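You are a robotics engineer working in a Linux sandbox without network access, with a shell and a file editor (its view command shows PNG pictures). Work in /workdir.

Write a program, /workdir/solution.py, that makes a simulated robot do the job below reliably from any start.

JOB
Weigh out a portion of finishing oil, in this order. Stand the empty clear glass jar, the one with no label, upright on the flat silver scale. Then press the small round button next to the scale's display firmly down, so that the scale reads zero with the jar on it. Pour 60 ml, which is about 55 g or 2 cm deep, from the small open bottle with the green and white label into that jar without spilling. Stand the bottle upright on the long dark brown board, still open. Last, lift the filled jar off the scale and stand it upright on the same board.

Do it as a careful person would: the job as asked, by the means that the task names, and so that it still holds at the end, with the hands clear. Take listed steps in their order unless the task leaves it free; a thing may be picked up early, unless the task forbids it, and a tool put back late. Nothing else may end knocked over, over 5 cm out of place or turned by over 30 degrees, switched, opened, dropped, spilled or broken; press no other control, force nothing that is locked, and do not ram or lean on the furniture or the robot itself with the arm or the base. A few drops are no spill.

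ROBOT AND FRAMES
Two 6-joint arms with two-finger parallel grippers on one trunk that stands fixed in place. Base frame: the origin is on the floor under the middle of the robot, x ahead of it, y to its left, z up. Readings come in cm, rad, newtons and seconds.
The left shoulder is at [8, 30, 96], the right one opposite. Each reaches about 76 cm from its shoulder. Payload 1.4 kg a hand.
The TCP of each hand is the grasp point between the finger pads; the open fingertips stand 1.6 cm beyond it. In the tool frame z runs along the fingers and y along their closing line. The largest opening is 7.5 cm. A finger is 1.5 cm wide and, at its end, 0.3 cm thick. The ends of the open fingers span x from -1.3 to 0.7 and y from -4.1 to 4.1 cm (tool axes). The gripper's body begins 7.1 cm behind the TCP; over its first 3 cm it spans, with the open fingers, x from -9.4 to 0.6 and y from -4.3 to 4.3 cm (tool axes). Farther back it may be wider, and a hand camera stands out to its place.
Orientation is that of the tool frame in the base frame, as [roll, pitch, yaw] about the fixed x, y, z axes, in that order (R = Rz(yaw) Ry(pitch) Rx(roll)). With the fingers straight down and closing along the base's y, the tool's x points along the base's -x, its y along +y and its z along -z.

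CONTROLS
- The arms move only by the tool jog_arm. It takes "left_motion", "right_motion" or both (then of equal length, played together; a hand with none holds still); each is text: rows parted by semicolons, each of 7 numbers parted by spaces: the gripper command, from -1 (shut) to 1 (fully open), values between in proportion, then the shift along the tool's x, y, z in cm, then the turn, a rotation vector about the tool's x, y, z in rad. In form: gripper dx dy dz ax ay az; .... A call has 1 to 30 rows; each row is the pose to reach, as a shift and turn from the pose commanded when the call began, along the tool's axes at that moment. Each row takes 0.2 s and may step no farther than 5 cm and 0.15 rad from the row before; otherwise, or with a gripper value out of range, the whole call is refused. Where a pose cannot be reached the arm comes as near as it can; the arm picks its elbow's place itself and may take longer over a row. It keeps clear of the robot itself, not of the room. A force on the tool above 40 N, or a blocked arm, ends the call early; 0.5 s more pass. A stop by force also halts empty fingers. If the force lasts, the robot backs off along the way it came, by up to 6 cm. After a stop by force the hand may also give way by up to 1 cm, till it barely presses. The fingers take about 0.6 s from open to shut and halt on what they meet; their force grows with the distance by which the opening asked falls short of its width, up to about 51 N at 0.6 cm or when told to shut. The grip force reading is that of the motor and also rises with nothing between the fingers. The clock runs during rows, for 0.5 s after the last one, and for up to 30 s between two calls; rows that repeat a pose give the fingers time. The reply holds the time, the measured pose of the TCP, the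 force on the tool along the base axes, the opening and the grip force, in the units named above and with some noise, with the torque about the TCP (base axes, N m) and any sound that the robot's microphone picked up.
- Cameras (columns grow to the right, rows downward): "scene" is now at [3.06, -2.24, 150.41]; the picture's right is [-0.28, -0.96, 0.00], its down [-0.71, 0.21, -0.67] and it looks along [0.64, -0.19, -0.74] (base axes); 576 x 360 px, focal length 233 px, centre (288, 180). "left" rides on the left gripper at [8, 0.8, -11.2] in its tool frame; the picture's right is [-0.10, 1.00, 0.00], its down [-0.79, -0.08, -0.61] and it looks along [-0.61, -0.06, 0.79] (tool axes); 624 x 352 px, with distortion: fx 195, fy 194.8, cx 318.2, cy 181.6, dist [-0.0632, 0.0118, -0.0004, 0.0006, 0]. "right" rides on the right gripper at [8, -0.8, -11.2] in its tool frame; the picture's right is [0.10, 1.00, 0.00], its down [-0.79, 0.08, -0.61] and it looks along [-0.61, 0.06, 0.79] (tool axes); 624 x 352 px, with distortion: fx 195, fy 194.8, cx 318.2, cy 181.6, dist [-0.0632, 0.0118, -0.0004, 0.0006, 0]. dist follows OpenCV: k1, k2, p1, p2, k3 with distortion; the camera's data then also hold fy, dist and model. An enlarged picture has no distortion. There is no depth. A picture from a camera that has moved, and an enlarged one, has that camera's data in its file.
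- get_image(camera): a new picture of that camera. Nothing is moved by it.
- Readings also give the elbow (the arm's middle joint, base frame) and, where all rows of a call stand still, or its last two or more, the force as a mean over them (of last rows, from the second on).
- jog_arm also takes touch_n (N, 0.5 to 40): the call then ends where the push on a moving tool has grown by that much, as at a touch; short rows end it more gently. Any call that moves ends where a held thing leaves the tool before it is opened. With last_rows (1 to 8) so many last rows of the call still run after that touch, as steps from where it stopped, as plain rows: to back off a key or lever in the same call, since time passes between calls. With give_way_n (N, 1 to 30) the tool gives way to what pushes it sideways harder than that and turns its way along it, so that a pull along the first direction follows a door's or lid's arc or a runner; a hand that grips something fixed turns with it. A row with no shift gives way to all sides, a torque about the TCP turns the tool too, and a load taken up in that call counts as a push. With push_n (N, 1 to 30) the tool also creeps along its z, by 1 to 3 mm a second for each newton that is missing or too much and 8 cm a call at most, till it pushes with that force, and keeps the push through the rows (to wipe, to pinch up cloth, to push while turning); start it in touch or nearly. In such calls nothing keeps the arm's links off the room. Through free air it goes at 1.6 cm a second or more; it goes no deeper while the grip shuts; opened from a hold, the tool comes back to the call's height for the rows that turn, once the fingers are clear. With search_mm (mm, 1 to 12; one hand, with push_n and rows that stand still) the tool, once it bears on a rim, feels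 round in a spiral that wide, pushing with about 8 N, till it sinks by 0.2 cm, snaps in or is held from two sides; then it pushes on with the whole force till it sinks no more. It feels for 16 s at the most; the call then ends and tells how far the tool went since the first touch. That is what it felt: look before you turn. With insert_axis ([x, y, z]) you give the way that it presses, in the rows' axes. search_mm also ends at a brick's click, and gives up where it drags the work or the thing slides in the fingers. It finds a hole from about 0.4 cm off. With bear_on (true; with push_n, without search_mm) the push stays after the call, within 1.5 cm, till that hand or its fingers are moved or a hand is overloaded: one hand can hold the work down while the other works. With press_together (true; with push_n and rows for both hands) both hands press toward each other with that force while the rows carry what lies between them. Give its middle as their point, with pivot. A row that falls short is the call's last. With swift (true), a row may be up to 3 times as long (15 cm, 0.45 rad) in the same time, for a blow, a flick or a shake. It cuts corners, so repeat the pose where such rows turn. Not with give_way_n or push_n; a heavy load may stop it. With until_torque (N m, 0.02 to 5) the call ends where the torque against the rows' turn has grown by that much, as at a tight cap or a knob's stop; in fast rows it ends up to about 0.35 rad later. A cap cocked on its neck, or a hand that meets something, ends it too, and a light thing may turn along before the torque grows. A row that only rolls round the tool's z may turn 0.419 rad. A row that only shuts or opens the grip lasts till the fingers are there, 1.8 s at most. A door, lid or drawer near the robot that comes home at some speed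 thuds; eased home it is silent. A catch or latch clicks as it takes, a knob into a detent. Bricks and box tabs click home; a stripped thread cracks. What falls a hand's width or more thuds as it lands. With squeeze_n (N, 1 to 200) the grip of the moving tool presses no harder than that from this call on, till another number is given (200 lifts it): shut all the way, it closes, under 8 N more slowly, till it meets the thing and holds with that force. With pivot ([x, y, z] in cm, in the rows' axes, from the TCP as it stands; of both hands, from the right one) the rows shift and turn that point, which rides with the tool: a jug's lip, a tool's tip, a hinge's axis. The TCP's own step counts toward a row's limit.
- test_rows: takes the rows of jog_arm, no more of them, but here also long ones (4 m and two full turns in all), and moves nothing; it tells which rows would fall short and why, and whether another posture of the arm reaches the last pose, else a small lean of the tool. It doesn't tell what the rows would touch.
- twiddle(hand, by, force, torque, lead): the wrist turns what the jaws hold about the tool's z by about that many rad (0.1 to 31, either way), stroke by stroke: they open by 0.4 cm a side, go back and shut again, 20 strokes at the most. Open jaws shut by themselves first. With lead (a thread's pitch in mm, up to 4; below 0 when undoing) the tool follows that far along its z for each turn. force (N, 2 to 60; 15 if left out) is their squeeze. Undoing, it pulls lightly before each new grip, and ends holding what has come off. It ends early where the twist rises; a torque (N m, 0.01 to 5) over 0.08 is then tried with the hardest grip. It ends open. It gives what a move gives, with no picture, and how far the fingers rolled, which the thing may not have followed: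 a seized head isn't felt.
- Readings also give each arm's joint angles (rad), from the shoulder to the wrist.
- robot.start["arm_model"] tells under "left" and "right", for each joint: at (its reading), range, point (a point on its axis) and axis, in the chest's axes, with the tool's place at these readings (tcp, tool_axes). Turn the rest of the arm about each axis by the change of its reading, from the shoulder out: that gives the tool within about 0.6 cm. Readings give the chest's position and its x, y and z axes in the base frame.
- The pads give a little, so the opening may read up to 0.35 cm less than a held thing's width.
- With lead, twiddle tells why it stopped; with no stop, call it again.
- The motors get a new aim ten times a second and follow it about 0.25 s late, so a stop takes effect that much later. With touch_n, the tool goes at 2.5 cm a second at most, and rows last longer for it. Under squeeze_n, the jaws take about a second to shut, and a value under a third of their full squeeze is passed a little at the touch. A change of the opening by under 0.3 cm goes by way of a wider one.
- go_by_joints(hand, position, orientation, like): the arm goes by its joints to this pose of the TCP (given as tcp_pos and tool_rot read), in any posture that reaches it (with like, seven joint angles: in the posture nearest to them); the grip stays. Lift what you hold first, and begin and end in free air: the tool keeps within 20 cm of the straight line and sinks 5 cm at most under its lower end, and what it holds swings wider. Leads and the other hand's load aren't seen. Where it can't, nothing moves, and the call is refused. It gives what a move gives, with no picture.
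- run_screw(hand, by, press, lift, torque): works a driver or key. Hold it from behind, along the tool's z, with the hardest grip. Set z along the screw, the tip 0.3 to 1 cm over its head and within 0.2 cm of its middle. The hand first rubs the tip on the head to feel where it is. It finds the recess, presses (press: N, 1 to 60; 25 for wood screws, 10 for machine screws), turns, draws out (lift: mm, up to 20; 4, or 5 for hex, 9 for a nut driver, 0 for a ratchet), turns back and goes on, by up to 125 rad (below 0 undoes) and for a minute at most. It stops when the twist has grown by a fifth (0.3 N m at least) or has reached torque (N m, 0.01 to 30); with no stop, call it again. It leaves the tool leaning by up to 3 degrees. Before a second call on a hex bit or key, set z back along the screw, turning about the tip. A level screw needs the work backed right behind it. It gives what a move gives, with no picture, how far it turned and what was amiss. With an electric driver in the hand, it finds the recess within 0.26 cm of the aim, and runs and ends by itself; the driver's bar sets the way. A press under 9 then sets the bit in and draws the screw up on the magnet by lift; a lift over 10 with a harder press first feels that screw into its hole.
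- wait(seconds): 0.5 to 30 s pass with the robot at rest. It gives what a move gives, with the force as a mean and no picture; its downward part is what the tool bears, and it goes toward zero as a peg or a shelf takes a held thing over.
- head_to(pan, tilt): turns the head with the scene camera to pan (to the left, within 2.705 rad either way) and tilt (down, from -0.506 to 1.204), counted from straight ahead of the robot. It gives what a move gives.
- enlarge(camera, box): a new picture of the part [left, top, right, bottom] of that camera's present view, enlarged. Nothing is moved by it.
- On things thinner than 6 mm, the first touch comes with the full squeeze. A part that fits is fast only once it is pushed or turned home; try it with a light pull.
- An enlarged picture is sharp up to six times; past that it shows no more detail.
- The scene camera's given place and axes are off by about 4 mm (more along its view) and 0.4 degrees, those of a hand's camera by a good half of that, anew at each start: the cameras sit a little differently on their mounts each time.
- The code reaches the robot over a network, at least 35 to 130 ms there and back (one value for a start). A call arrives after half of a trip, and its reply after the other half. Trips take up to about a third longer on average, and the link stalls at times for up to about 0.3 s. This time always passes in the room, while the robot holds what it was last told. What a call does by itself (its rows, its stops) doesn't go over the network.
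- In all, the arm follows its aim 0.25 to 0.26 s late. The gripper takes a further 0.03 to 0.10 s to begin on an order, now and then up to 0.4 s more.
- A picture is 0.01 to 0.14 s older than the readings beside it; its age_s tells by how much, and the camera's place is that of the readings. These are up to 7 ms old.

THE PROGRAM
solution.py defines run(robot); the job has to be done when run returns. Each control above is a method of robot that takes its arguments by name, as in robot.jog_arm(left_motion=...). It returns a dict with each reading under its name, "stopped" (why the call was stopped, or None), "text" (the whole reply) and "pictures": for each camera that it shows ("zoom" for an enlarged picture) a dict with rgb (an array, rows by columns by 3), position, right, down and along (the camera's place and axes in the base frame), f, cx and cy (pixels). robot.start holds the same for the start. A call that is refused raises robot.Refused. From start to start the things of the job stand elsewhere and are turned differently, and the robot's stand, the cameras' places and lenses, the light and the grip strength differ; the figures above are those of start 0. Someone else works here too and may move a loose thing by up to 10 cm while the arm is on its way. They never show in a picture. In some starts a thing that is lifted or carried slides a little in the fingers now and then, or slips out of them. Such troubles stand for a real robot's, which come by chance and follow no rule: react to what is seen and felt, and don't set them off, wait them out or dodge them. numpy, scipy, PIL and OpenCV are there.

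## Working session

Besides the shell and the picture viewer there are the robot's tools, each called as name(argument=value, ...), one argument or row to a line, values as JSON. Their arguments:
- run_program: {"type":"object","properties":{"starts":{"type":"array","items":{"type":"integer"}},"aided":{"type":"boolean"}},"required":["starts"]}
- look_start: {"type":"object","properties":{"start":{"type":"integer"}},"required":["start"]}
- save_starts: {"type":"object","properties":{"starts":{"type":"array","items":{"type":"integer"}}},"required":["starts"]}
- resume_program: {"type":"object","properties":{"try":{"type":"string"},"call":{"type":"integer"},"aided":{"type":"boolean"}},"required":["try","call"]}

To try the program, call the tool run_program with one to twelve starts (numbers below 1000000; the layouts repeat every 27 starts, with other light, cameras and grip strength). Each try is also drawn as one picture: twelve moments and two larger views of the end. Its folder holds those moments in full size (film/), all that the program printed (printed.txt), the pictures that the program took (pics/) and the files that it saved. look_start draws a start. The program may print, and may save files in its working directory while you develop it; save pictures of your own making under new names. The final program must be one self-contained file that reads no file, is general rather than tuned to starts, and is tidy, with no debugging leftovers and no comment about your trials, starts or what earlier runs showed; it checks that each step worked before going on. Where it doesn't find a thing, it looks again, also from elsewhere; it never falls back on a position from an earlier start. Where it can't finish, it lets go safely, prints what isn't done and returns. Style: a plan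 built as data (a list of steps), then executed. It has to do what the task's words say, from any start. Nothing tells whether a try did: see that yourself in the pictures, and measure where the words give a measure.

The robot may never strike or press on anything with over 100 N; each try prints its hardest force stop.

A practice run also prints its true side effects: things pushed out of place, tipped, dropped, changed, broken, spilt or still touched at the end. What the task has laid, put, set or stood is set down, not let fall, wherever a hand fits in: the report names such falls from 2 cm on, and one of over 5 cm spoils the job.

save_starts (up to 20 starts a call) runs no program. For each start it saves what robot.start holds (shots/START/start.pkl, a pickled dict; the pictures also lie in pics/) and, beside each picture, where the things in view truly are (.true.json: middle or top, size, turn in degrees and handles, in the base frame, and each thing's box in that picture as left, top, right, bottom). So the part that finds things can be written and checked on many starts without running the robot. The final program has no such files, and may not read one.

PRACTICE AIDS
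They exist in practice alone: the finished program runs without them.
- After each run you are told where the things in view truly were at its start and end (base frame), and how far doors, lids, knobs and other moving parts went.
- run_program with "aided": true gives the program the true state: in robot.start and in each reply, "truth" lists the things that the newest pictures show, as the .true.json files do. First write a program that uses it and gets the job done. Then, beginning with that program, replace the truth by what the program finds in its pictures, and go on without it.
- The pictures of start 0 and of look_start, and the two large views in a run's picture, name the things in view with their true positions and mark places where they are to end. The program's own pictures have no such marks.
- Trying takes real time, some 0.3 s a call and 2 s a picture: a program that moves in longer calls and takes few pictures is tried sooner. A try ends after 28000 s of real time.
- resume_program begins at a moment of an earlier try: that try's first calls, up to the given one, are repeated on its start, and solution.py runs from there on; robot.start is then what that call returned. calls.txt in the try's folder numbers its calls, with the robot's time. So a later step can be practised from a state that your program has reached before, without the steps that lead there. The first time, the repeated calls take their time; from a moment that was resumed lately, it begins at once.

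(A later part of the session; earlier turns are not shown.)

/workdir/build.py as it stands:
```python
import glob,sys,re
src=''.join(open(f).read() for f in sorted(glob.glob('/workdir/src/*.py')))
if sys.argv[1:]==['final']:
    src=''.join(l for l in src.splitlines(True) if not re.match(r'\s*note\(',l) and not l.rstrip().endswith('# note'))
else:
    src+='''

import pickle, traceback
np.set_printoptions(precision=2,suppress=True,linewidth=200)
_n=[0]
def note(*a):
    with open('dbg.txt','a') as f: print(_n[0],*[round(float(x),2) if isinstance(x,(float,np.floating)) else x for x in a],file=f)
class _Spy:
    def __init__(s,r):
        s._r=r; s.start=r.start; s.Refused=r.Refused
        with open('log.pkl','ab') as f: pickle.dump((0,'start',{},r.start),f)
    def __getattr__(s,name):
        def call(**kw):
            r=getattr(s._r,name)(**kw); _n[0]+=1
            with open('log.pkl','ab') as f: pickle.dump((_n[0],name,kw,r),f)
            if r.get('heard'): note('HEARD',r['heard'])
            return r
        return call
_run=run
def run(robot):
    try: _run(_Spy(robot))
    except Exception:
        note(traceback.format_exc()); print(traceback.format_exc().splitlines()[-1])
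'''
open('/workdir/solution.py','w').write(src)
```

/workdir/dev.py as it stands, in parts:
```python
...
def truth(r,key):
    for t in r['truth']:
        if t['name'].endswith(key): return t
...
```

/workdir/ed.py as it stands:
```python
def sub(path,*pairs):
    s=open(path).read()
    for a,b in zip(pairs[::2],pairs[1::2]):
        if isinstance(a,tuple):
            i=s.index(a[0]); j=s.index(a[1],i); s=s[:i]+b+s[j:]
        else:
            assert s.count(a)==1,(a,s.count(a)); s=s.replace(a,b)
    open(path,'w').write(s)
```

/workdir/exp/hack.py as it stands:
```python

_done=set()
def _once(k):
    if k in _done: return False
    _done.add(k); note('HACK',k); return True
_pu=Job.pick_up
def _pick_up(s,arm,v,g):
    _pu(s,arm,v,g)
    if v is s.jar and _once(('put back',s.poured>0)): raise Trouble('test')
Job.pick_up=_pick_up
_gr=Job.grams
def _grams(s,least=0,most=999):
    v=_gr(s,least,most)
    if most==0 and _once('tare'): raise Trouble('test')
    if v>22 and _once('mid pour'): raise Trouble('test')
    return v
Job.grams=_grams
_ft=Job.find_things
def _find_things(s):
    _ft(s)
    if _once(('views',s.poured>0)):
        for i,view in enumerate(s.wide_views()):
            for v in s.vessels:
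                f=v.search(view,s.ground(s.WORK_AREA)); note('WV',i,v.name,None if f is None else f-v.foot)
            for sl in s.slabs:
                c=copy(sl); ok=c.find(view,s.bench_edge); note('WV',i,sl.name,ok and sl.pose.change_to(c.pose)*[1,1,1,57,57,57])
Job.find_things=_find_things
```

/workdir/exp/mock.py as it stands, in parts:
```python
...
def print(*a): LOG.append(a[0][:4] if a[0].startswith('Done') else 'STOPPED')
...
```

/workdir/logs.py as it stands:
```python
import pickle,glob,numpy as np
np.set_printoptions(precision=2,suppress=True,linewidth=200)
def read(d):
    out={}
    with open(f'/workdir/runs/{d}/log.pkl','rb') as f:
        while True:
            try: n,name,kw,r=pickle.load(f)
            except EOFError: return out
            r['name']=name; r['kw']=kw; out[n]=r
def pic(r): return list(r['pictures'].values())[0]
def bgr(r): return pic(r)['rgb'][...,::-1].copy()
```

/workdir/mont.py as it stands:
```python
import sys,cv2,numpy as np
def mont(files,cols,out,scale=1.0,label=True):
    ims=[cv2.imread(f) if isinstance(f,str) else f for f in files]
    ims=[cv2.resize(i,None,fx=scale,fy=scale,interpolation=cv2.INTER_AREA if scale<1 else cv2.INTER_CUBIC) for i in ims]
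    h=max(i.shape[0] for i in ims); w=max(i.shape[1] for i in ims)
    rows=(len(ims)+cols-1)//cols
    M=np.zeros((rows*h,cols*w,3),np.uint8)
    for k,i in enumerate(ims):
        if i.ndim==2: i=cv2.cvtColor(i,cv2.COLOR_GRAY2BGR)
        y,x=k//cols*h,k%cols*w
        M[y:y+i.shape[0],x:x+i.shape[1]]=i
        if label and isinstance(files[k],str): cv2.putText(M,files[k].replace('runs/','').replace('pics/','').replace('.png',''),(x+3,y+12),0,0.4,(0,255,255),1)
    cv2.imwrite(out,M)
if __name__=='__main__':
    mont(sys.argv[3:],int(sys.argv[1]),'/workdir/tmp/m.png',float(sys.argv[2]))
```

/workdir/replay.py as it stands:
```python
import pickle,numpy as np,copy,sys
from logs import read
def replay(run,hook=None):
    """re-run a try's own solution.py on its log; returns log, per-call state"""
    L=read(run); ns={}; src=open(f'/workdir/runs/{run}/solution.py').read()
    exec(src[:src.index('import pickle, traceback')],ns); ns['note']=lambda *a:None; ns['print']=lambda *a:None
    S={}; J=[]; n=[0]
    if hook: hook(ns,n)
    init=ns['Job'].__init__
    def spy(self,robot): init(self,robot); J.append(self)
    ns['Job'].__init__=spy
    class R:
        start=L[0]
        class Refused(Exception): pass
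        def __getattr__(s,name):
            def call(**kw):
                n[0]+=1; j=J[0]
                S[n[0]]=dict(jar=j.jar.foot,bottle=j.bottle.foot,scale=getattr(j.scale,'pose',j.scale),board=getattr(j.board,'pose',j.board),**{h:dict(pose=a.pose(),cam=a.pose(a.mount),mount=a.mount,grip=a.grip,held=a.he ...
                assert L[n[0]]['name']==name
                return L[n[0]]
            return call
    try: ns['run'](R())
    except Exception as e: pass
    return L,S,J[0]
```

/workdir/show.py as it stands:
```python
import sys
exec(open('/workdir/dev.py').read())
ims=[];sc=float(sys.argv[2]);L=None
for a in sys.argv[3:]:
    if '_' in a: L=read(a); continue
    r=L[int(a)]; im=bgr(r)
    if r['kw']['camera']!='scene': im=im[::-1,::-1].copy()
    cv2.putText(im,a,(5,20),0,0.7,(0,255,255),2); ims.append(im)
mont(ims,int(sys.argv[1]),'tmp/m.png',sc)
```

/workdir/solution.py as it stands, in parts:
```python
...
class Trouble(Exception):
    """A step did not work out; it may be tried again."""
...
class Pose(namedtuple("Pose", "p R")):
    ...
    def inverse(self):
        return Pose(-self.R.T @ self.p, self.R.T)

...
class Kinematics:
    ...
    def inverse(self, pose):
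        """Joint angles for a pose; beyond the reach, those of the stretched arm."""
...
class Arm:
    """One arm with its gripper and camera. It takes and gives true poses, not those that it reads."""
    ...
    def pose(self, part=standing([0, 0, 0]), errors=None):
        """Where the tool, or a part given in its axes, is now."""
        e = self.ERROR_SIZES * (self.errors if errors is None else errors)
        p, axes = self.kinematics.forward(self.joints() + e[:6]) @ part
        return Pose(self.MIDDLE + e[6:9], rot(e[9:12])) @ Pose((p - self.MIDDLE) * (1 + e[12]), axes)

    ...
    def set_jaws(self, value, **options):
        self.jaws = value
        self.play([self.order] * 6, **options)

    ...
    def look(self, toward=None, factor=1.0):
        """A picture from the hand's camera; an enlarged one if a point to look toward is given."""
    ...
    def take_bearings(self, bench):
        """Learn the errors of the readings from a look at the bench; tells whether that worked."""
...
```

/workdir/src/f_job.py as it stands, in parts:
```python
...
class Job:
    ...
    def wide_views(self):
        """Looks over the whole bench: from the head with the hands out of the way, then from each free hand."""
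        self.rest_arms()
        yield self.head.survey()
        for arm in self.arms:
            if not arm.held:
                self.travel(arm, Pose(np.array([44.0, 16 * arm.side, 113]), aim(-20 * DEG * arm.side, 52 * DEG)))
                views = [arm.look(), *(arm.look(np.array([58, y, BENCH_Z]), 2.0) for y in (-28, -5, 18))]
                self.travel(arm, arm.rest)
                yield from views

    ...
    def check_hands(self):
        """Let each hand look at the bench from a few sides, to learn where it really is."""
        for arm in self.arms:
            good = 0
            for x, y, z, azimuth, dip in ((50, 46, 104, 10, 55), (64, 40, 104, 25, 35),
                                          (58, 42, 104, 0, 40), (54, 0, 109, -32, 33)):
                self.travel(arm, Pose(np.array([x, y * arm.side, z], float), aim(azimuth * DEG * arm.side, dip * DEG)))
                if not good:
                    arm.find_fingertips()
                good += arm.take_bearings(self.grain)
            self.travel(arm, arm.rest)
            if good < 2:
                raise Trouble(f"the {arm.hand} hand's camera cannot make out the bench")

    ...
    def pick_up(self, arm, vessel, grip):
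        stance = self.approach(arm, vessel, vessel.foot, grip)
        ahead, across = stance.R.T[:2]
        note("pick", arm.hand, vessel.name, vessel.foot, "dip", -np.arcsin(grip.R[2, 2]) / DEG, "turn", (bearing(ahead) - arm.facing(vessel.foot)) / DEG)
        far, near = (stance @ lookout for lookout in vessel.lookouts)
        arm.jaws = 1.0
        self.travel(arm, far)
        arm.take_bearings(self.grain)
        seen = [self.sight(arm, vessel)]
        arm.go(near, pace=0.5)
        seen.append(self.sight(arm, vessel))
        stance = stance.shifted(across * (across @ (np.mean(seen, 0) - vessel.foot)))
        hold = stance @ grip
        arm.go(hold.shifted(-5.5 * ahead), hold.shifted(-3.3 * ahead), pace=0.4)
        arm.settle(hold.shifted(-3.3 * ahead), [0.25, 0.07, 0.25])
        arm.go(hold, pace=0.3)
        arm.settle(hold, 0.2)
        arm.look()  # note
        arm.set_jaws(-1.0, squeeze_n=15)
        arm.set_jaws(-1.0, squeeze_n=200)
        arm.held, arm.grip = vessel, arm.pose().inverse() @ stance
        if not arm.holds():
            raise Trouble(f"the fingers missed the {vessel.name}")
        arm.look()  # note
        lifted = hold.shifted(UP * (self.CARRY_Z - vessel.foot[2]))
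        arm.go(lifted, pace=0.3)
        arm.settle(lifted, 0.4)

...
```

```bash
cd /workdir && awk '$1>=176 && $1<=200' runs/016_start68/dbg.txt | cut -c1-170; echo; awk '$1>=366 && $1<=392' runs/016_start66/dbg.txt | cut -c1-190
```

```text
176 go right [ 57.34 -30.94  98.8 ] off [-0.14 -0.01 -0.13] [ 0.12  0.47 -0.06] w 0.0 F [4.2, 0.0, -0.6]
177 g 0.86 114 30
177 digit 0 [0.71 0.92]
177 digit 3 [0.18 0.19]
177 grams 0 225.8
178 search bottle [62.34  2.42 88.  ] 0.92
178 pick left bottle [62.34  2.42 88.  ] dip 20.0 turn 0.0
179 go left [ 54.26   6.38 100.5 ] off [-0.19  0.27 -0.25] [0.54 0.36 0.51] w 7.51 F [-3.9, 2.0, -0.1]
180 register 20 11 0.5 chi 0.3 [-0.04  0.01 -0.03] [0.01 0.02 0.02]
181 search bottle [62.3  2.4 88. ] 0.57
181 seen [-0.03 -0.04  0.  ]
182 go left [57.4   4.84 96.6 ] off [ 0.06 -0.09  0.11] [ 0.23 -0.07  0.02] w 7.51 F [-3.5, 2.5, -0.6]
183 search bottle [62.22  2.5  88.  ] 0.81
183 seen [-0.14  0.01  0.  ]
184 go left [59.82  3.64 95.9 ] off [ 0.04 -0.02  0.09] [-0.3  -0.59 -0.22] w 7.51 F [-5.4, 2.1, 0.7]
185 go left [62.79  2.19 95.9 ] off [-0.01 -0.19  0.08] [-0.07 -0.25 -0.23] w 7.51 F [-5.0, 3.1, -0.4]
190 go left [62.79  2.19 99.7 ] off [ 0.51 -0.06  2.35] [-0.91 -2.45  0.16] w 2.52 F [2.7, -2.0, -1.7]
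190 TROUBLE the bottle has slipped out of the fingers
194 go left [ 55.53   5.85 106.76] off [-0.08  0.07 -1.75] [ 1.17  2.43 -0.02] w 7.52 F [3.1, -1.3, 0.1]
196 go left [ 37.  52. 110.] off [ 0.08  0.03 -0.39] [-0.53  0.57 -0.13] w 7.52 F [-1.8, -1.7, -2.9]
197 go right [ 37. -52. 110.] off [-0.03  0.09  0.44] [-0.55 -1.04  0.21] w 0.0 F [1.7, -0.8, 2.6]
197 STEP stand the empty jar on the scale
198 bare scale 0.0
199 bare board 0.02
200 search jar [ 60.83 -13.62  89.8 ] 0.87

366 go left [60.41 -8.75 97.75] off [-0.09  0.1  -0.14] [0.05 0.44 0.21] w 7.09 F [-5.8, 5.1, -2.8]
366 HACK ('put back', True)
366 TROUBLE test
367 set down [60.6 -9.  89.8] 0.0
368 go left [60.26 -8.95 97.95] off [ 0.09  0.05 -0.02] [ 0.05 -0.32 -0.11] w 7.09 F [0.7, 0.2, -1.0]
370 go left [60.26 -8.95 96.65] off [-0.11  0.06 -0.01] [ 0.    0.35 -0.08] w 7.09 F [3.0, -1.2, -1.7]
371 go left [60.26 -8.95 96.3 ] off [ 0.04 -0.09 -0.01] [ 0.02 -0.01  0.05] w 7.09 F [-6.0, 4.8, -1.3]
372 go left [60.26 -8.95 95.95] off [ 0.12 -0.03  0.27] [-0.01 -0.35 -0.16] w 7.09 F [3.8, -3.8, -1.1]
373 go left [60.26 -8.95 95.6 ] off [ 0.04 -0.13  0.47] [-0.09 -0.43 -0.27] w 7.09 F [5.0, -3.8, -0.8]
374 go left [60.26 -8.95 95.25] off [ 0.23 -0.    0.81] [-0.32 -0.76 -0.04] w 7.09 F [4.2, -3.4, -0.2]
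377 TROUBLE in recovery the left arm was stopped: left hand out of reach, approached as far as the arm can
381 go left [ 53.76  -4.19 101.87] off [ 0.56 -0.29  1.4 ] [1.15 1.64 0.03] w 7.53 F [5.4, -3.2, 0.6]
383 go left [ 37.  52. 110.] off [ 0.14 -0.02 -0.07] [-0.22  0.75 -0.34] w 7.53 F [0.6, 1.0, 2.0]
383 STEP stand the bottle on the board
384 bare scale 0.02
385 bare board 0.05
386 search jar [60.53 -9.38 89.8 ] 0.81
387 search bottle [73.4  17.49 89.2 ] 0.91
387 STEP stand the filled jar on the board
388 bare scale 0.02
389 bare board 0.04
390 search jar [60.61 -9.38 89.8 ] 0.78
391 search bottle [73.4  17.49 89.2 ] 0.91
391 pick left jar [60.61 -9.38 89.8 ] dip 26.0 turn 0.0
392 go left [ 52.1   -3.24 100.8 ] off [ 0.32  0.18 -0.04] [ 0.3  -0.62  0.5 ] w 7.53 F [-5.1, 4.6, -3.6]
```

```bash
cd /workdir && cat dev.py | head -60; sed -n '186,198p' runs/016_start68/calls.txt | cut -c1-200; python3 - <<'E'
exec(open('/workdir/dev.py').read())
L=read('016_start68')
for n in range(185,202):
    r=L[n]; t=truth(r,'bottle')
    print(n,r['kw'].get('camera'),r.get('clock'),r.get('left_tcp_pos'),r.get('left_gripper_width'),r.get('left_grip_force'),r.get('stopped'),t and (t['centre'],{k:v for k,v in t.items() if k not in('centre','name','box')}))
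E
```

```text
import glob,sys,time,pickle
sys.path.insert(0,'/workdir')
def note(*a):
    if VERBOSE: print('   #',*a)
VERBOSE=False
for _f in sorted(glob.glob('/workdir/src/[a-y]_*.py')): exec(compile(open(_f).read(),_f,'exec'))
from logs import read,pic,bgr
from mont import mont
def truth(r,key):
    for t in r['truth']:
        if t['name'].endswith(key): return t
from replay import replay
def viewof(L,S,n):
    v=View(pic(L[n])); c=L[n]['kw']['camera']
    if c!='scene': v.pose=Pose(*S[n][c]['cam'])
    return v
def overlay(L,S,n,pts,k=2,col=(0,255,0),flip=True):
    v=viewof(L,S,n); im=cv2.resize(bgr(L[n]),None,fx=k,fy=k,interpolation=cv2.INTER_CUBIC)
    for u in v.project(pts): cv2.circle(im,tuple(int(round(x)) for x in np.clip((u+.5)*k-.5,-9999,9999)),1,col,-1)
    return im[::-1,::-1].copy() if flip and L[n]['kw']['camera']!='scene' else im
def upright(v,c,size,ppc):
    d=unit(c-v.pose.p); r=unit(np.cross(d,UP)); u=np.cross(r,d)
    w=copy(v); w.distortion=None; w.pose=Pose(v.pose.p,np.c_[r,-u,d]); w.focal=np.full(2,norm(c-v.pose.p)*ppc); w.size=np.array(size); w.centre=w.size/2
    rays=(np.stack(np.meshgrid(*map(np.arange,w.size)),-1)-w.centre)/w.focal
    return w,(np.exp(v.sample(w.pose.apply(30*np.insert(rays,2,1,-1))))-12).clip(0,255).astype(np.uint8)[...,::-1].copy()
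def dots(im,w,P,col=(0,255,0)):
    for p in w.project(P): cv2.circle(im,tuple(int(round(x)) for x in np.clip(p,-9999,9999)),1,col,-1)
    return im
186 237.9 s get_image
187 241.1 s jog_arm
188 242.9 s jog_arm
189 243.0 s get_image
190 245.9 s jog_arm
191 246.0 s get_image
192 246.1 s enlarge
193 248.3 s jog_arm
194 251.5 s jog_arm
195 251.6 s get_image
196 256.4 s jog_arm
197 260.0 s jog_arm
198 260.1 s enlarge
185 None 237.8 [63.14, 1.83, 95.27] 7.51 0.1 None ([62.4, 2.2, 95.9], {'size': [5.6, 5.6, 15.8], 'yaw': -51.0, 'tilt': 0, 'foot_top_z': [88.0, 103.8]})
186 left None None None None None ([62.4, 2.2, 95.9], {'size': [5.6, 5.6, 15.8], 'yaw': -51.0, 'tilt': 0, 'foot_top_z': [88.0, 103.8]})
187 None 241.1 [63.19, 1.93, 95.18] 5.44 12.2 None ([62.3, 2.1, 95.9], {'size': [5.6, 5.6, 15.8], 'yaw': -50.0, 'tilt': 1, 'foot_top_z': [88.0, 103.9]})
188 None 242.9 [63.19, 1.92, 95.18] 5.42 55.2 None ([62.3, 2.1, 95.9], {'size': [5.6, 5.6, 15.8], 'yaw': -50.0, 'tilt': 1, 'foot_top_z': [88.0, 103.9]})
189 left None None None None None ([62.3, 2.1, 95.9], {'size': [5.6, 5.6, 15.8], 'yaw': -50.0, 'tilt': 1, 'foot_top_z': [88.0, 103.9]})
190 None 245.9 [63.7, 1.94, 101.29] 2.52 56.7 None ([62.6, 2.0, 95.9], {'size': [5.6, 5.6, 15.8], 'yaw': -68.0, 'tilt': 0, 'foot_top_z': [88.0, 103.8]})
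191 left None None None None None ([62.6, 2.0, 95.9], {'size': [5.6, 5.6, 15.8], 'yaw': -68.0, 'tilt': 0, 'foot_top_z': [88.0, 103.8]})
192 scene None None None None None ([62.6, 2.0, 95.9], {'size': [5.6, 5.6, 15.8], 'yaw': -68.0, 'tilt': 0, 'foot_top_z': [88.0, 103.8]})
193 None 248.3 [63.65, 1.88, 101.3] 7.52 0.2 None ([62.6, 2.0, 95.9], {'size': [5.6, 5.6, 15.8], 'yaw': -68.0, 'tilt': 0, 'foot_top_z': [88.0, 103.8]})
194 None 251.5 [55.87, 5.66, 104.27] 7.52 0.0 None ([62.6, 2.0, 95.9], {'size': [5.6, 5.6, 15.8], 'yaw': -68.0, 'tilt': 0, 'foot_top_z': [88.0, 103.8]})
195 right None None None None None ([62.6, 2.0, 95.9], {'size': [5.6, 5.6, 15.8], 'yaw': -68.0, 'tilt': 0, 'foot_top_z': [88.0, 103.8]})
196 None 256.4 [37.84, 51.23, 108.89] 7.52 0.0 None ([62.6, 2.0, 95.9], {'size': [5.6, 5.6, 15.8], 'yaw': -68.0, 'tilt': 0, 'foot_top_z': [88.0, 103.8]})
197 None 260.0 [37.84, 51.24, 108.92] 7.52 0.0 None ([62.6, 2.0, 95.9], {'size': [5.6, 5.6, 15.8], 'yaw': -68.0, 'tilt': 0, 'foot_top_z': [88.0, 103.8]})
198 scene None None None None None ([62.6, 2.0, 95.9], {'size': [5.6, 5.6, 15.8], 'yaw': -68.0, 'tilt': 0, 'foot_top_z': [88.0, 103.8]})
199 scene None None None None None ([62.6, 2.0, 95.9], {'size': [5.6, 5.6, 15.8], 'yaw': -68.0, 'tilt': 0, 'foot_top_z': [88.0, 103.8]})
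200 scene None None None None None ([62.6, 2.0, 95.9], {'size': [5.6, 5.6, 15.8], 'yaw': -68.0, 'tilt': 0, 'foot_top_z': [88.0, 103.8]})
201 scene None None None None None ([62.6, 2.0, 95.9], {'size': [5.6, 5.6, 15.8], 'yaw': -68.0, 'tilt': 0, 'foot_top_z': [88.0, 103.8]})
```

```bash
cd /workdir && awk '$1>=96 && $1<=116' runs/016_start68/dbg.txt | cut -c1-200; python3 - <<'E'
exec(open('/workdir/dev.py').read())
L=read('016_start68')
for n in list(range(62,70))+list(range(97,106)):
    r=L[n]; t=truth(r,'jar')
    print(n,r['kw'].get('camera'),r.get('clock'),r.get('right_tcp_pos'),r.get('right_gripper_width'),r.get('right_grip_force'),r.get('stopped'),t and (t['centre'],t['tilt']), len(r['kw'].get('right_motion','').split(';')))
E
python3 show.py 2 1 016_start68 189 191 192 102
```

```text
98 go right [ 58.64 -34.35  97.75] off [-0.27  0.12 -0.39] [0.09 0.81 0.06] w 7.03 F [0.4, -0.4, -3.5]
99 go right [ 58.64 -34.35  97.75] off [-0.   -0.09  0.09] [ 0.    0.12 -0.09] w 7.03 F [0.8, 0.3, -2.4]
100 bare scale 0.0
100 set down [ 60.37 -13.7   89.8 ] 0.0
101 TROUBLE the right arm was stopped: stopped in row 7 (right hand): the held thing left the tool; the commanded pose is now the measured one
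106 go right [ 52.44 -25.74 105.75] off [-0.27 -0.06 -0.75] [-0.23  1.18 -0.21] w 7.49 F [-0.4, 0.7, -1.5]
107 go right [ 37. -52. 110.] off [ 0.1  -0.15 -0.34] [0.26 0.47 0.28] w 7.49 F [-2.8, 1.6, -2.7]
107 STEP stand the empty jar on the scale
108 bare scale 0.0
109 bare board 0.02
110 search jar [ 59.54 -32.27  88.  ] 0.91
111 search bottle [62.34  2.42 88.  ] 0.9
111 pick right jar [ 59.54 -32.27  88.  ] dip 35.0 turn 0.0
112 go right [ 49.05 -31.82  99.  ] off [ 0.   -0.11 -0.05] [-0.34 -0.05 -0.4 ] w 7.49 F [-2.6, -0.5, -1.7]
113 register 209 190 0.15 chi 0.6 [-0.03 -0.02  0.05] [-0.01  0.   -0.05]
114 search jar [ 59.58 -32.23  88.  ] 0.89
114 seen [0.04 0.04 0.  ]
115 go right [ 53.55 -32.01  97.5 ] off [ 0.05 -0.02  0.18] [-0.07 -0.14  0.22] w 7.49 F [-1.4, -0.1, 1.7]
116 search jar [ 59.54 -32.35  88.  ] 0.62
116 seen [-0.   -0.08  0.  ]
62 None 88.7 [58.77, -34.42, 93.82] 7.12 12.1 None ([58.7, -34.4, 91.2], 0) 6
63 None 90.5 [58.78, -34.4, 93.82] 7.07 55.3 None ([58.7, -34.4, 91.2], 0) 6
64 right None None None None None ([58.7, -34.4, 91.2], 0) 1
65 None 93.0 [58.47, -34.07, 97.2] 7.07 55.5 None ([58.4, -34.2, 94.5], 1) 9
66 None 94.4 [58.87, -34.35, 97.91] 7.07 55.1 None ([58.8, -34.4, 95.2], 0) 4
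67 left None None None None None ([58.8, -34.4, 95.2], 0) 1
68 right None None None None None ([58.8, -34.4, 95.3], 0) 1
69 None 95.6 [58.65, -34.38, 97.59] 7.07 55.0 None ([58.6, -34.3, 94.9], 0) 2
97 right None None None None None ([59.4, -34.3, 91.2], 0) 1
98 None 131.4 [58.94, -34.12, 97.15] 7.03 55.3 None ([59.0, -34.2, 94.2], 1) 8
99 None 132.8 [59.21, -34.33, 97.63] 7.03 55.0 None ([59.3, -34.3, 94.7], 0) 4
100 scene None None None None None ([59.3, -34.3, 94.7], 0) 1
101 None 134.9 [60.5, -24.9, 98.65] 0.01 40.9 stopped in row 7 (right hand): the held thing left the tool; the commanded pose is now the measured one ([59.7, -32.3, 91.2], 0) 16
102 left None None None None None ([59.7, -32.3, 91.2], 0) 1
103 right None None None None None ([59.7, -32.3, 91.2], 0) 1
104 scene None None None None None ([59.7, -32.3, 91.2], 0) 1
105 None 137.4 [60.5, -24.98, 98.62] 7.49 0.0 None ([59.7, -32.3, 91.2], 0) 6
```

View /workdir/tmp/m.png

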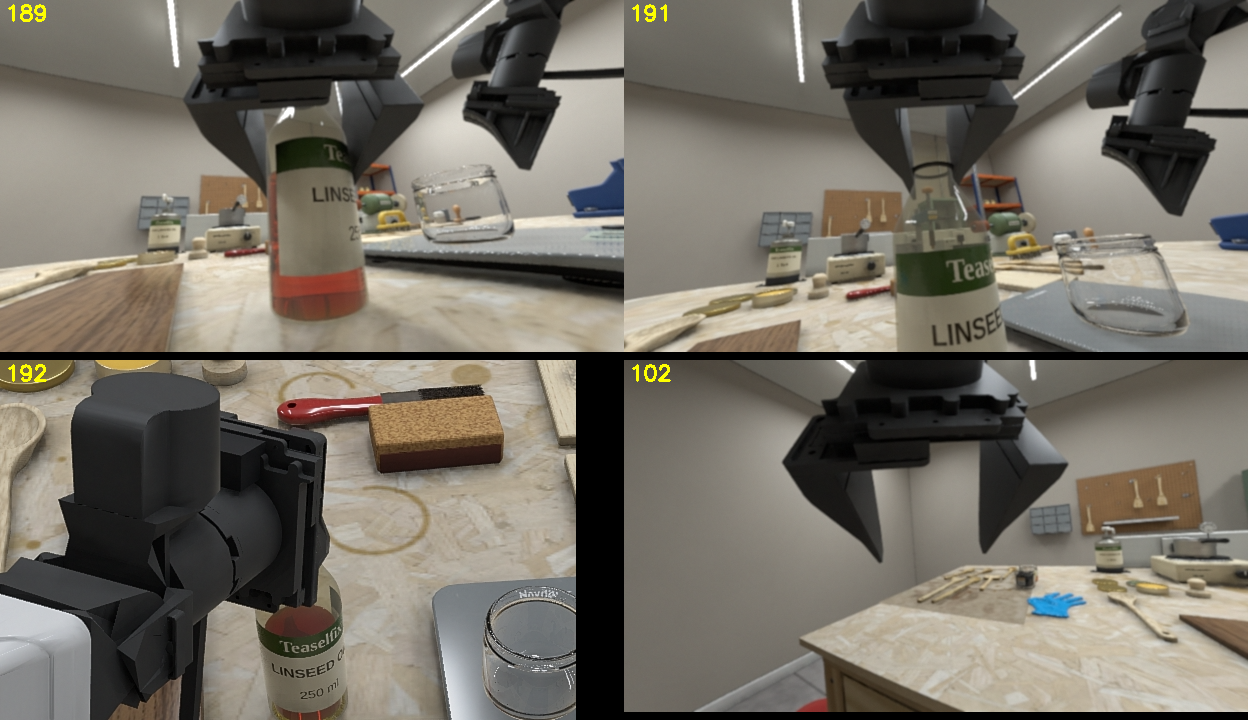

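```bash
cd /workdir && python3 - <<'E'
exec(open('/workdir/dev.py').read())
L=read('016_start66')
for n in range(372,383):
    r=L[n]; t=truth(r,'jar')
    print(n,r['kw'].get('camera'),r.get('clock'),r.get('left_tcp_pos'),r.get('left_joint angles'),r.get('left_gripper_width'),r.get('stopped'),t and (t['centre'],t['tilt']), r['kw'].get('left_motion','').split(';')[-1], {k:v for k,v in r.items() if 'reach' in k})
import glob
for d in sorted(glob.glob('runs/01[3-6]*')):
    L=read(d[5:])
    for n,r in L.items():
        k={k:v for k,v in r.items() if 'reach' in k}
        if k: print(d,n,k)
E
```

```text
372 None 442.9 [61.76, -8.98, 95.72] [0.613, 0.958, 0.0, 0.869, 0.229, 1.583, 0.003] 7.09 None ([61.6, -9.7, 93.1], 0)  -1.0000 -1.2078 0.2268 -0.6377 0.0026 -0.0260 -0.0026 {}
373 None 443.9 [61.68, -9.08, 95.57] [0.614, 0.956, 0.0, 0.876, 0.22, 1.583, 0.003] 7.09 None ([61.6, -9.8, 93.0], 0)  -1.0000 0.3169 -0.2604 0.1549 -0.0025 -0.0000 -0.0049 {}
374 None 444.9 [61.87, -8.96, 95.55] [0.613, 0.956, 0.0, 0.885, 0.206, 1.585, 0.003] 7.09 None ([61.7, -9.8, 93.0], 1)  -1.0000 0.3136 0.3369 0.1625 -0.0045 -0.0000 -0.0021 {}
375 None 445.9 [61.82, -8.99, 95.59] [0.613, 0.958, 0.0, 0.873, 0.22, 1.585, 0.003] 7.09 None ([61.6, -9.8, 93.0], 0)  -1.0000 -0.5421 -0.0012 -0.2571 0.0000 0.0000 0.0000 {}
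376 left None None None None None ([61.6, -9.8, 93.0], 0)  {}
377 None 447.9 [61.72, -8.93, 95.48] [0.613, 0.958, 0.0, 0.878, 0.222, 1.583, 0.002] 7.53 None ([61.6, -9.7, 93.0], 0)  1.0000 0.0000 0.0000 0.0000 0.0000 0.0000 0.0000 {'left hand out of reach, approached as far as the arm can': "row 1 (row 1: the arm can't take that pose from this posture; short by 0.0 cm and 0.07 rad)"}
378 left None None None None None ([61.6, -9.7, 93.0], 0)  {}
379 scene None None None None None ([61.6, -9.7, 93.0], 0)  {}
380 None 449.9 [61.72, -8.93, 95.48] [0.613, 0.958, 0.0, 0.878, 0.222, 1.583, 0.002] 7.53 None ([61.6, -9.7, 93.0], 0)  1.0000 0.0000 0.0000 0.0000 0.0000 0.0000 0.0000 {}
381 None 453.3 [55.69, -4.36, 102.88] [0.607, 0.585, 0.0, 1.203, 0.304, 1.58, 0.0] 7.53 None ([61.6, -9.7, 93.0], 0)  1.0000 -0.3946 0.4020 -9.9087 0.0015 0.0340 0.0026 {}
382 right None None None None None ([61.6, -9.7, 93.0], 0)  {}
runs/016_start66 377 {'left hand out of reach, approached as far as the arm can': "row 1 (row 1: the arm can't take that pose from this posture; short by 0.0 cm and 0.07 rad)"}
```

```bash
cd /workdir && python3 - <<'E'
from ed import sub
sub('src/f_job.py',
'''        arm.set_jaws(-1.0, squeeze_n=15)
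        arm.set_jaws(-1.0, squeeze_n=200)
        arm.held, arm.grip = vessel, arm.pose().inverse() @ stance
''','''        arm.held, arm.grip = vessel, arm.pose().inverse() @ stance
        arm.set_jaws(-1.0, squeeze_n=15)
        arm.set_jaws(-1.0, squeeze_n=200)
''',
'''                views = [arm.look(), *(arm''','''                arm.take_bearings(self.grain)
                views = [arm.look(), *(arm''')
E
cat >> exp/hack.py <<'E'
_sj=Arm.set_jaws
def _set_jaws(s,v,**o):
    _sj(s,v,**o)
    if o.get('squeeze_n')==15 and s.held.name=='bottle' and _once('shut'): raise Trouble('test')
Arm.set_jaws=_set_jaws
E
sed -i 's/if v>22 and/if v>43 and/' exp/hack.py
python3 build.py && cat exp/hack.py >> solution.py && python3 -c "import ast;ast.parse(open('solution.py').read())"
```

```text
(no output)
```

run_program(
  starts=[68,87,93,95],
  aided=true,
)

```text
start 68: the program ran to its end; ended at 557 s after 485 calls; force stops 0; side effects: none; picture: runs/017_start68/film.png
truly, at the start (base frame, cm): clean spare jar middle [58.7, -34.4, 91.2], turned -65.0 degrees; bench scale pan top [63.3, -16.0, 89.8], turned -90.0 degrees; linseed oil bottle middle [62.4, 2.2, 95.9], turned -51.0 degrees; walnut board middle [70.7, 14.6, 88.6], turned 2.0 degrees; lid middle [55.0, 24.0, 88.8], turned -90.0 degrees; bench scale middle [61.5, -16.0, 88.9], turned -90.0 degrees; scoop drawer middle [66.6, 24.8, 72.3], slid to 0.0 (shut 0.0, open 33.0); abrasives drawer middle [66.6, -22.7, 72.3], slid to 0.0 (shut 0.0, open 33.0); bare ash butter board middle [81.5, -25.5, 88.6], turned 0.0 degrees
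truly, at the end (base frame, cm): clean spare jar middle [64.6, 14.2, 92.4], turned -31.0 degrees; bench scale pan top [63.3, -16.0, 89.8], turned -90.0 degrees; linseed oil bottle middle [75.4, 14.2, 97.1], turned -29.0 degrees; walnut board middle [70.7, 14.6, 88.6], turned 2.0 degrees; vice screw bar middle [41.5, -80.0, 92.6], turned to 0.0 degrees (shut 0.0, open 200.0); vice jaw middle [49.0, -80.0, 95.0], slid to 0.0 (shut 0.0, open 8.0); lid middle [55.0, 24.0, 88.8], turned -90.0 degrees
truly, parts that move: scoop drawer slides from 0 (shut) to 330 (open) mm: 0 at the start, 0 to 0 on the way, 0 at the end; abrasives drawer slides from 0 (shut) to 330 (open) mm: 0 at the start, 0 to 0 on the way, 0 at the end; vice screw bar turns from 0 (shut) to 200 (open) degrees: 0 at the start, 0 to 0 on the way, 0 at the end; vice jaw slides from 0 (shut) to 80 (open) mm: 0 at the start, 0 to 0 on the way, 0 at the end; bench scale tare button slides from 0 (shut) to 2 (open) mm: -0 at the start, -0 to 2 on the way, -0 at the end; spoon drawer slides from 0 (shut) to 330 (open) mm: 0 at the start, 0 to 0 on the way, 0 at the end; wax drawer slides from 0 (shut) to 330 (open) mm: 0 at the start, 0 to 0 on the way, 0 at the end
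Done, with 55 g of oil in the jar.

start 87: the program ran to its end; ended at 549 s after 484 calls; force stops 0; side effects: none; picture: runs/017_start87/film.png
truly, at the start (base frame, cm): clean spare jar middle [51.1, -31.1, 91.2], turned -59.0 degrees; bench scale pan top [58.3, -11.0, 89.8], turned -90.0 degrees; linseed oil bottle middle [50.1, 4.2, 95.9], turned 126.0 degrees; walnut board middle [56.8, 15.7, 88.6], turned 178.0 degrees; lid middle [50.0, 29.0, 88.8], turned -90.0 degrees; scoop drawer middle [61.6, 29.8, 72.3], slid to 0.0 (shut 0.0, open 33.0); bench scale middle [56.5, -11.0, 88.9], turned -90.0 degrees; abrasives drawer middle [61.6, -17.7, 72.3], slid to 0.0 (shut 0.0, open 33.0); wax drawer middle [61.6, -57.7, 72.3], slid to 0.0 (shut 0.0, open 33.0)
truly, at the end (base frame, cm): clean spare jar middle [51.5, 15.6, 92.4], turned -11.0 degrees; bench scale pan top [58.3, -11.0, 89.8], turned -90.0 degrees; bench scale tare button middle [47.9, -16.5, 89.9], slid to -0.0 (shut 0.0, open 0.2); linseed oil bottle middle [63.1, 15.3, 97.1], turned 142.0 degrees; walnut board middle [56.8, 15.7, 88.6], turned 178.0 degrees; vice jaw middle [44.0, -75.0, 95.0], slid to 0.0 (shut 0.0, open 8.0); vice screw bar middle [36.5, -75.0, 92.6], turned to 0.0 degrees (shut 0.0, open 200.0); lid middle [50.0, 29.0, 88.8], turned -90.0 degrees
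truly, parts that move: scoop drawer slides from 0 (shut) to 330 (open) mm: 0 at the start, 0 to 0 on the way, 0 at the end; abrasives drawer slides from 0 (shut) to 330 (open) mm: 0 at the start, 0 to 0 on the way, 0 at the end; wax drawer slides from 0 (shut) to 330 (open) mm: 0 at the start, 0 to 0 on the way, 0 at the end; vice jaw slides from 0 (shut) to 80 (open) mm: 0 at the start, 0 to 0 on the way, 0 at the end; vice screw bar turns from 0 (shut) to 200 (open) degrees: 0 at the start, 0 to 0 on the way, 0 at the end; bench scale tare button slides from 0 (shut) to 2 (open) mm: -0 at the start, -0 to 2 on the way, -0 at the end; spoon drawer slides from 0 (shut) to 330 (open) mm: 0 at the start, 0 to 0 on the way, 0 at the end
Done, with 55 g of oil in the jar.

start 93: the program ran to its end; ended at 624 s after 542 calls; force stops 0; side effects: none; picture: runs/017_start93/film.png
truly, at the start (base frame, cm): clean spare jar middle [64.2, -31.0, 91.2], turned 7.0 degrees; bench scale pan top [63.3, -11.0, 89.8], turned -90.0 degrees; bench scale tare button middle [52.9, -16.5, 89.9], slid to -0.0 (shut 0.0, open 0.2); linseed oil bottle middle [65.9, 3.2, 95.9], turned -39.0 degrees; walnut board middle [73.0, 18.3, 88.6], turned 178.0 degrees; lid middle [55.0, 29.0, 88.8], turned -90.0 degrees; bench scale middle [61.5, -11.0, 88.9], turned -90.0 degrees; scoop drawer middle [66.6, 29.8, 72.3], slid to 0.0 (shut 0.0, open 33.0); abrasives drawer middle [66.6, -17.7, 72.3], slid to 0.0 (shut 0.0, open 33.0); wax drawer middle [66.6, -57.7, 72.3], slid to 0.0 (shut 0.0, open 33.0); bare ash butter board middle [81.5, -20.5, 88.6], turned 0.0 degrees
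truly, at the end (base frame, cm): clean spare jar middle [63.2, 18.1, 92.4], turned 45.0 degrees; bench scale pan top [63.3, -11.0, 89.8], turned -90.0 degrees; linseed oil bottle middle [74.7, 17.6, 97.1], turned -20.0 degrees; walnut board middle [73.0, 18.3, 88.6], turned 178.0 degrees; vice screw bar middle [41.5, -75.0, 92.6], turned to 0.0 degrees (shut 0.0, open 200.0); vice jaw middle [49.0, -75.0, 95.0], slid to 0.0 (shut 0.0, open 8.0); lid middle [55.0, 29.0, 88.8], turned -90.0 degrees
truly, parts that move: bench scale tare button slides from 0 (shut) to 2 (open) mm: -0 at the start, -0 to 2 on the way, -0 at the end; scoop drawer slides from 0 (shut) to 330 (open) mm: 0 at the start, 0 to 0 on the way, 0 at the end; abrasives drawer slides from 0 (shut) to 330 (open) mm: 0 at the start, 0 to 0 on the way, 0 at the end; wax drawer slides from 0 (shut) to 330 (open) mm: 0 at the start, 0 to 0 on the way, 0 at the end; vice screw bar turns from 0 (shut) to 200 (open) degrees: 0 at the start, 0 to 0 on the way, 0 at the end; vice jaw slides from 0 (shut) to 80 (open) mm: 0 at the start, 0 to 0 on the way, 0 at the end; spoon drawer slides from 0 (shut) to 330 (open) mm: 0 at the start, 0 to 0 on the way, 0 at the end
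Done, with 56 g of oil in the jar.

start 95: the program ran to its end; ended at 588 s after 525 calls; force stops 0; side effects: none; picture: runs/017_start95/film.png
truly, at the start (base frame, cm): clean spare jar middle [58.7, -34.4, 91.2], turned -65.0 degrees; bench scale pan top [63.3, -16.0, 89.8], turned -90.0 degrees; linseed oil bottle middle [62.4, 2.2, 95.9], turned -51.0 degrees; walnut board middle [70.7, 14.6, 88.6], turned 2.0 degrees; lid middle [55.0, 24.0, 88.8], turned -90.0 degrees; bench scale middle [61.5, -16.0, 88.9], turned -90.0 degrees; scoop drawer middle [66.6, 24.8, 72.3], slid to 0.0 (shut 0.0, open 33.0); abrasives drawer middle [66.6, -22.7, 72.3], slid to 0.0 (shut 0.0, open 33.0); bare ash butter board middle [81.5, -25.5, 88.6], turned 0.0 degrees
truly, at the end (base frame, cm): clean spare jar middle [62.3, 13.8, 92.4], turned -17.0 degrees; bench scale pan top [63.3, -16.0, 89.8], turned -90.0 degrees; linseed oil bottle middle [74.5, 14.3, 97.1], turned -37.0 degrees; walnut board middle [70.7, 14.6, 88.6], turned 2.0 degrees; vice screw bar middle [41.5, -80.0, 92.6], turned to 0.0 degrees (shut 0.0, open 200.0); vice jaw middle [49.0, -80.0, 95.0], slid to 0.0 (shut 0.0, open 8.0); lid middle [55.0, 24.0, 88.8], turned -90.0 degrees
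truly, parts that move: scoop drawer slides from 0 (shut) to 330 (open) mm: 0 at the start, 0 to 0 on the way, 0 at the end; abrasives drawer slides from 0 (shut) to 330 (open) mm: 0 at the start, 0 to 0 on the way, 0 at the end; vice screw bar turns from 0 (shut) to 200 (open) degrees: 0 at the start, 0 to 0 on the way, 0 at the end; vice jaw slides from 0 (shut) to 80 (open) mm: 0 at the start, 0 to 0 on the way, 0 at the end; bench scale tare button slides from 0 (shut) to 2 (open) mm: -0 at the start, -0 to 2 on the way, -0 at the end; spoon drawer slides from 0 (shut) to 330 (open) mm: 0 at the start, 0 to 0 on the way, 0 at the end; wax drawer slides from 0 (shut) to 330 (open) mm: 0 at the start, 0 to 0 on the way, 0 at the end
Done, with 55 g of oil in the jar.
```

```bash
cd /workdir && python3 build.py; for r in runs/017_*; do echo == $r; grep -E "HACK|TROUBLE|HEARD|POURED" $r/dbg.txt | grep -v "TROUBLE test" | cut -c1-100 | tr '\n' ';'; echo; grep -E "WV [3,7] (jar|bottle)" $r/dbg.txt | awk '{$1="";$2=""; printf "%s;", $0}' | sed 's/  */ /g' ; echo; done; cat exp/inhand.py; cat replay.py
```

```text
== runs/017_start68
35 HACK ('views', False);61 TROUBLE the jar is no longer where it was;80 HACK ('put back', False);132 HEARD click;138 HACK tare;155 HEARD click;179 HACK shut;181 TROUBLE in recovery the left arm was stopped: stopped in row 7 (left hand): the held thing left ;199 HEARD click;280 HACK mid pour;299 HACK ('views', True);401 POURED 55;432 HACK ('put back', True);
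 3 jar [-0.34 0.72 0. ]; 3 bottle [-0.26 0.38 0. ]; 7 jar None; 7 bottle [-0.32 -0.14 0. ]; 3 jar [-0.18 0.24 0. ]; 3 bottle [-0.21 0.19 0. ]; 7 jar [-0. 0.06 0. ]; 7 bottle None;
== runs/017_start87
35 HACK ('views', False);67 HACK ('put back', False);89 TROUBLE the jar is no longer where it was;131 HEARD click;137 HACK tare;151 HEARD click;169 HACK shut;197 HEARD click;272 HACK mid pour;292 HACK ('views', True);395 POURED 55;428 HACK ('put back', True);
 3 jar [-0.22 -0.12 0. ]; 3 bottle [-0.26 0.04 0. ]; 7 jar None; 7 bottle [-0.3 -0.22 0. ]; 3 jar [-0.29 -0.05 0. ]; 3 bottle [-0.3 0.07 0. ]; 7 jar [-0.17 0.01 0. ]; 7 bottle [-0.1 -0.15 0. ];
== runs/017_start93
35 HACK ('views', False);69 HACK ('put back', False);120 HEARD click;127 HACK tare;141 HEARD click;164 HACK shut;189 HEARD click;214 TROUBLE the bottle has slipped out of the fingers;232 HEARD click;311 HACK mid pour;331 HACK ('views', True);453 POURED 56;487 HACK ('put back', True);
 3 jar [-0.4 0.46 0. ]; 3 bottle [-0.44 0.3 0. ]; 7 jar [-0.14 0.28 0. ]; 7 bottle None; 3 jar [-0.24 0.21 0. ]; 3 bottle [-0.49 0.3 0. ]; 7 jar [-0.14 0.03 0. ]; 7 bottle [-0.45 -0.18 0. ];
== runs/017_start95
35 HACK ('views', False);61 TROUBLE the jar is no longer where it was;89 HACK ('put back', False);143 HEARD click;149 HACK tare;165 HEARD click;185 HACK shut;213 HEARD click;289 HACK mid pour;309 HACK ('views', True);432 POURED 55;472 HACK ('put back', True);
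 3 jar [-0.38 0.38 0. ]; 3 bottle [-0.22 0.36 0. ]; 7 jar None; 7 bottle [-0.56 -0.38 0. ]; 3 jar [-0.2 0.19 0. ]; 3 bottle [-0.19 0.38 0. ]; 7 jar [-0.22 0.09 0. ]; 7 bottle [-0.57 -0.32 0. ];
exec(open('/workdir/dev.py').read())
for run in sys.argv[1:]:
    L,S,J=replay(run); last=None; print(run)
    for n in range(1,max(S)):
        for h in SIDE:
            s=S[n+1][h]
            if not s['held']: continue
            t=truth(L[n],s['held'])
            if not t: continue
            B=Pose(*s['pose'])@Pose(*s['grip']); c=B.apply([0,0,t['size'][2]/2]); d=(np.array(t['centre'])-c)
            v=np.r_[d,(t.get('tilt',0)-np.arccos(min(1,B.R[2,2]))/DEG)/10]
            if last is None or last[0]!=(h,s['held']) or np.abs(v-last[1]).max()>0.3:
                print('  ',n,L[n]['name'][:4],h,s['held'],d,'tilt',t.get('tilt',0),round(np.arccos(min(1,B.R[2,2]))/DEG),L[n].get(h+'_gripper_width'),L[n].get(h+'_grip_force'),L[n]['stopped'] or ''); last=((h,s['held']),v)
import pickle,numpy as np,copy,sys
from logs import read
def replay(run,hook=None):
    """re-run a try's own solution.py on its log; returns log, per-call state"""
    L=read(run); ns={}; src=open(f'/workdir/runs/{run}/solution.py').read()
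    exec(src[:src.index('import pickle, traceback')],ns); ns['note']=lambda *a:None; ns['print']=lambda *a:None
    S={}; J=[]; n=[0]
    if hook: hook(ns,n)
    init=ns['Job'].__init__
    def spy(self,robot): init(self,robot); J.append(self)
    ns['Job'].__init__=spy
    class R:
        start=L[0]
        class Refused(Exception): pass
        def __getattr__(s,name):
            def call(**kw):
                n[0]+=1; j=J[0]
                S[n[0]]=dict(jar=j.jar.foot,bottle=j.bottle.foot,scale=getattr(j.scale,'pose',j.scale),board=getattr(j.board,'pose',j.board),**{h:dict(pose=a.pose(),cam=a.pose(a.mount),mount=a.mount,grip=a.grip,held=a.held and a.held.name) for h,a in (j.arms.items() if isinstance(j.arms,dict) else zip(('left','right'),j.arms))})
                assert L[n[0]]['name']==name
                return L[n[0]]
            return call
    try: ns['run'](R())
    except Exception as e: pass
    return L,S,J[0]
```

```bash
cd /workdir && python3 - <<'E'
exec(open('/workdir/dev.py').read())
for run,rg in (('017_start68',range(178,188)),('017_start93',list(range(164,172))+list(range(210,220)))):
    L=read(run)
    for n in rg:
        r=L[n]; t=truth(r,'bottle')
        if r['name']=='jog_arm': print(n,r.get('clock'),r.get('left_tcp_pos'),r.get('left_gripper_width'),r.get('left_grip_force'),(r.get('stopped') or '')[:30],t and (t['centre'],t['tilt'],t['yaw']), len(r['kw'].get('left_motion','').split(';')))
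    print()
E
```

```text
179 224.9 [63.27, 2.16, 95.05] 5.47 14.6  ([62.4, 2.1, 95.9], 0, -51.0) 6
181 228.0 [63.5, 2.23, 100.21] 3.66 0.1 stopped in row 7 (left hand):  ([62.4, 2.4, 96.0], 2, -42.0) 7
184 231.1 [63.49, 2.16, 100.22] 7.45 0.0  ([62.5, 2.6, 95.9], 0, -42.0) 6
185 234.3 [55.76, 5.69, 103.53] 7.45 0.2  ([62.5, 2.6, 95.9], 0, -42.0) 13
187 239.2 [37.79, 51.23, 108.91] 7.45 0.0  ([62.5, 2.6, 95.9], 0, -42.0) 21

164 214.7 [67.17, 3.2, 94.87] 5.36 13.7  ([65.9, 3.2, 95.9], 0, -39.0) 6
166 216.8 [66.76, 3.12, 97.91] 5.36 13.6  ([65.6, 3.2, 98.8], 2, -39.0) 7
168 218.8 [67.16, 3.1, 96.26] 5.36 14.1  ([65.9, 3.2, 97.2], 0, -38.0) 7
169 219.8 [67.03, 3.28, 95.03] 5.36 13.5  ([65.7, 3.2, 96.0], 0, -39.0) 2
170 220.8 [66.99, 3.14, 94.93] 5.36 14.0  ([65.7, 3.2, 95.9], 0, -39.0) 2
171 221.8 [67.13, 3.0, 94.93] 5.36 14.5  ([65.9, 3.1, 95.9], 1, -39.0) 2
210 273.0 [67.43, 3.07, 94.93] 5.38 14.2  ([66.1, 3.0, 95.9], 0, -39.0) 6
211 274.8 [67.44, 3.04, 94.93] 5.35 50.0  ([66.1, 3.0, 95.9], 0, -39.0) 6
213 277.5 [66.98, 3.12, 98.15] 5.35 50.0  ([65.7, 3.2, 98.9], 2, -39.0) 10
214 279.9 [68.09, 2.85, 101.19] 2.7 31.6  ([67.3, 2.4, 95.9], 1, -31.0) 5
217 282.9 [68.06, 2.81, 101.16] 7.44 0.1  ([67.4, 2.3, 95.9], 0, -31.0) 6
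218 286.1 [60.0, 6.49, 104.06] 7.44 0.0  ([67.4, 2.3, 95.9], 0, -31.0) 13
```

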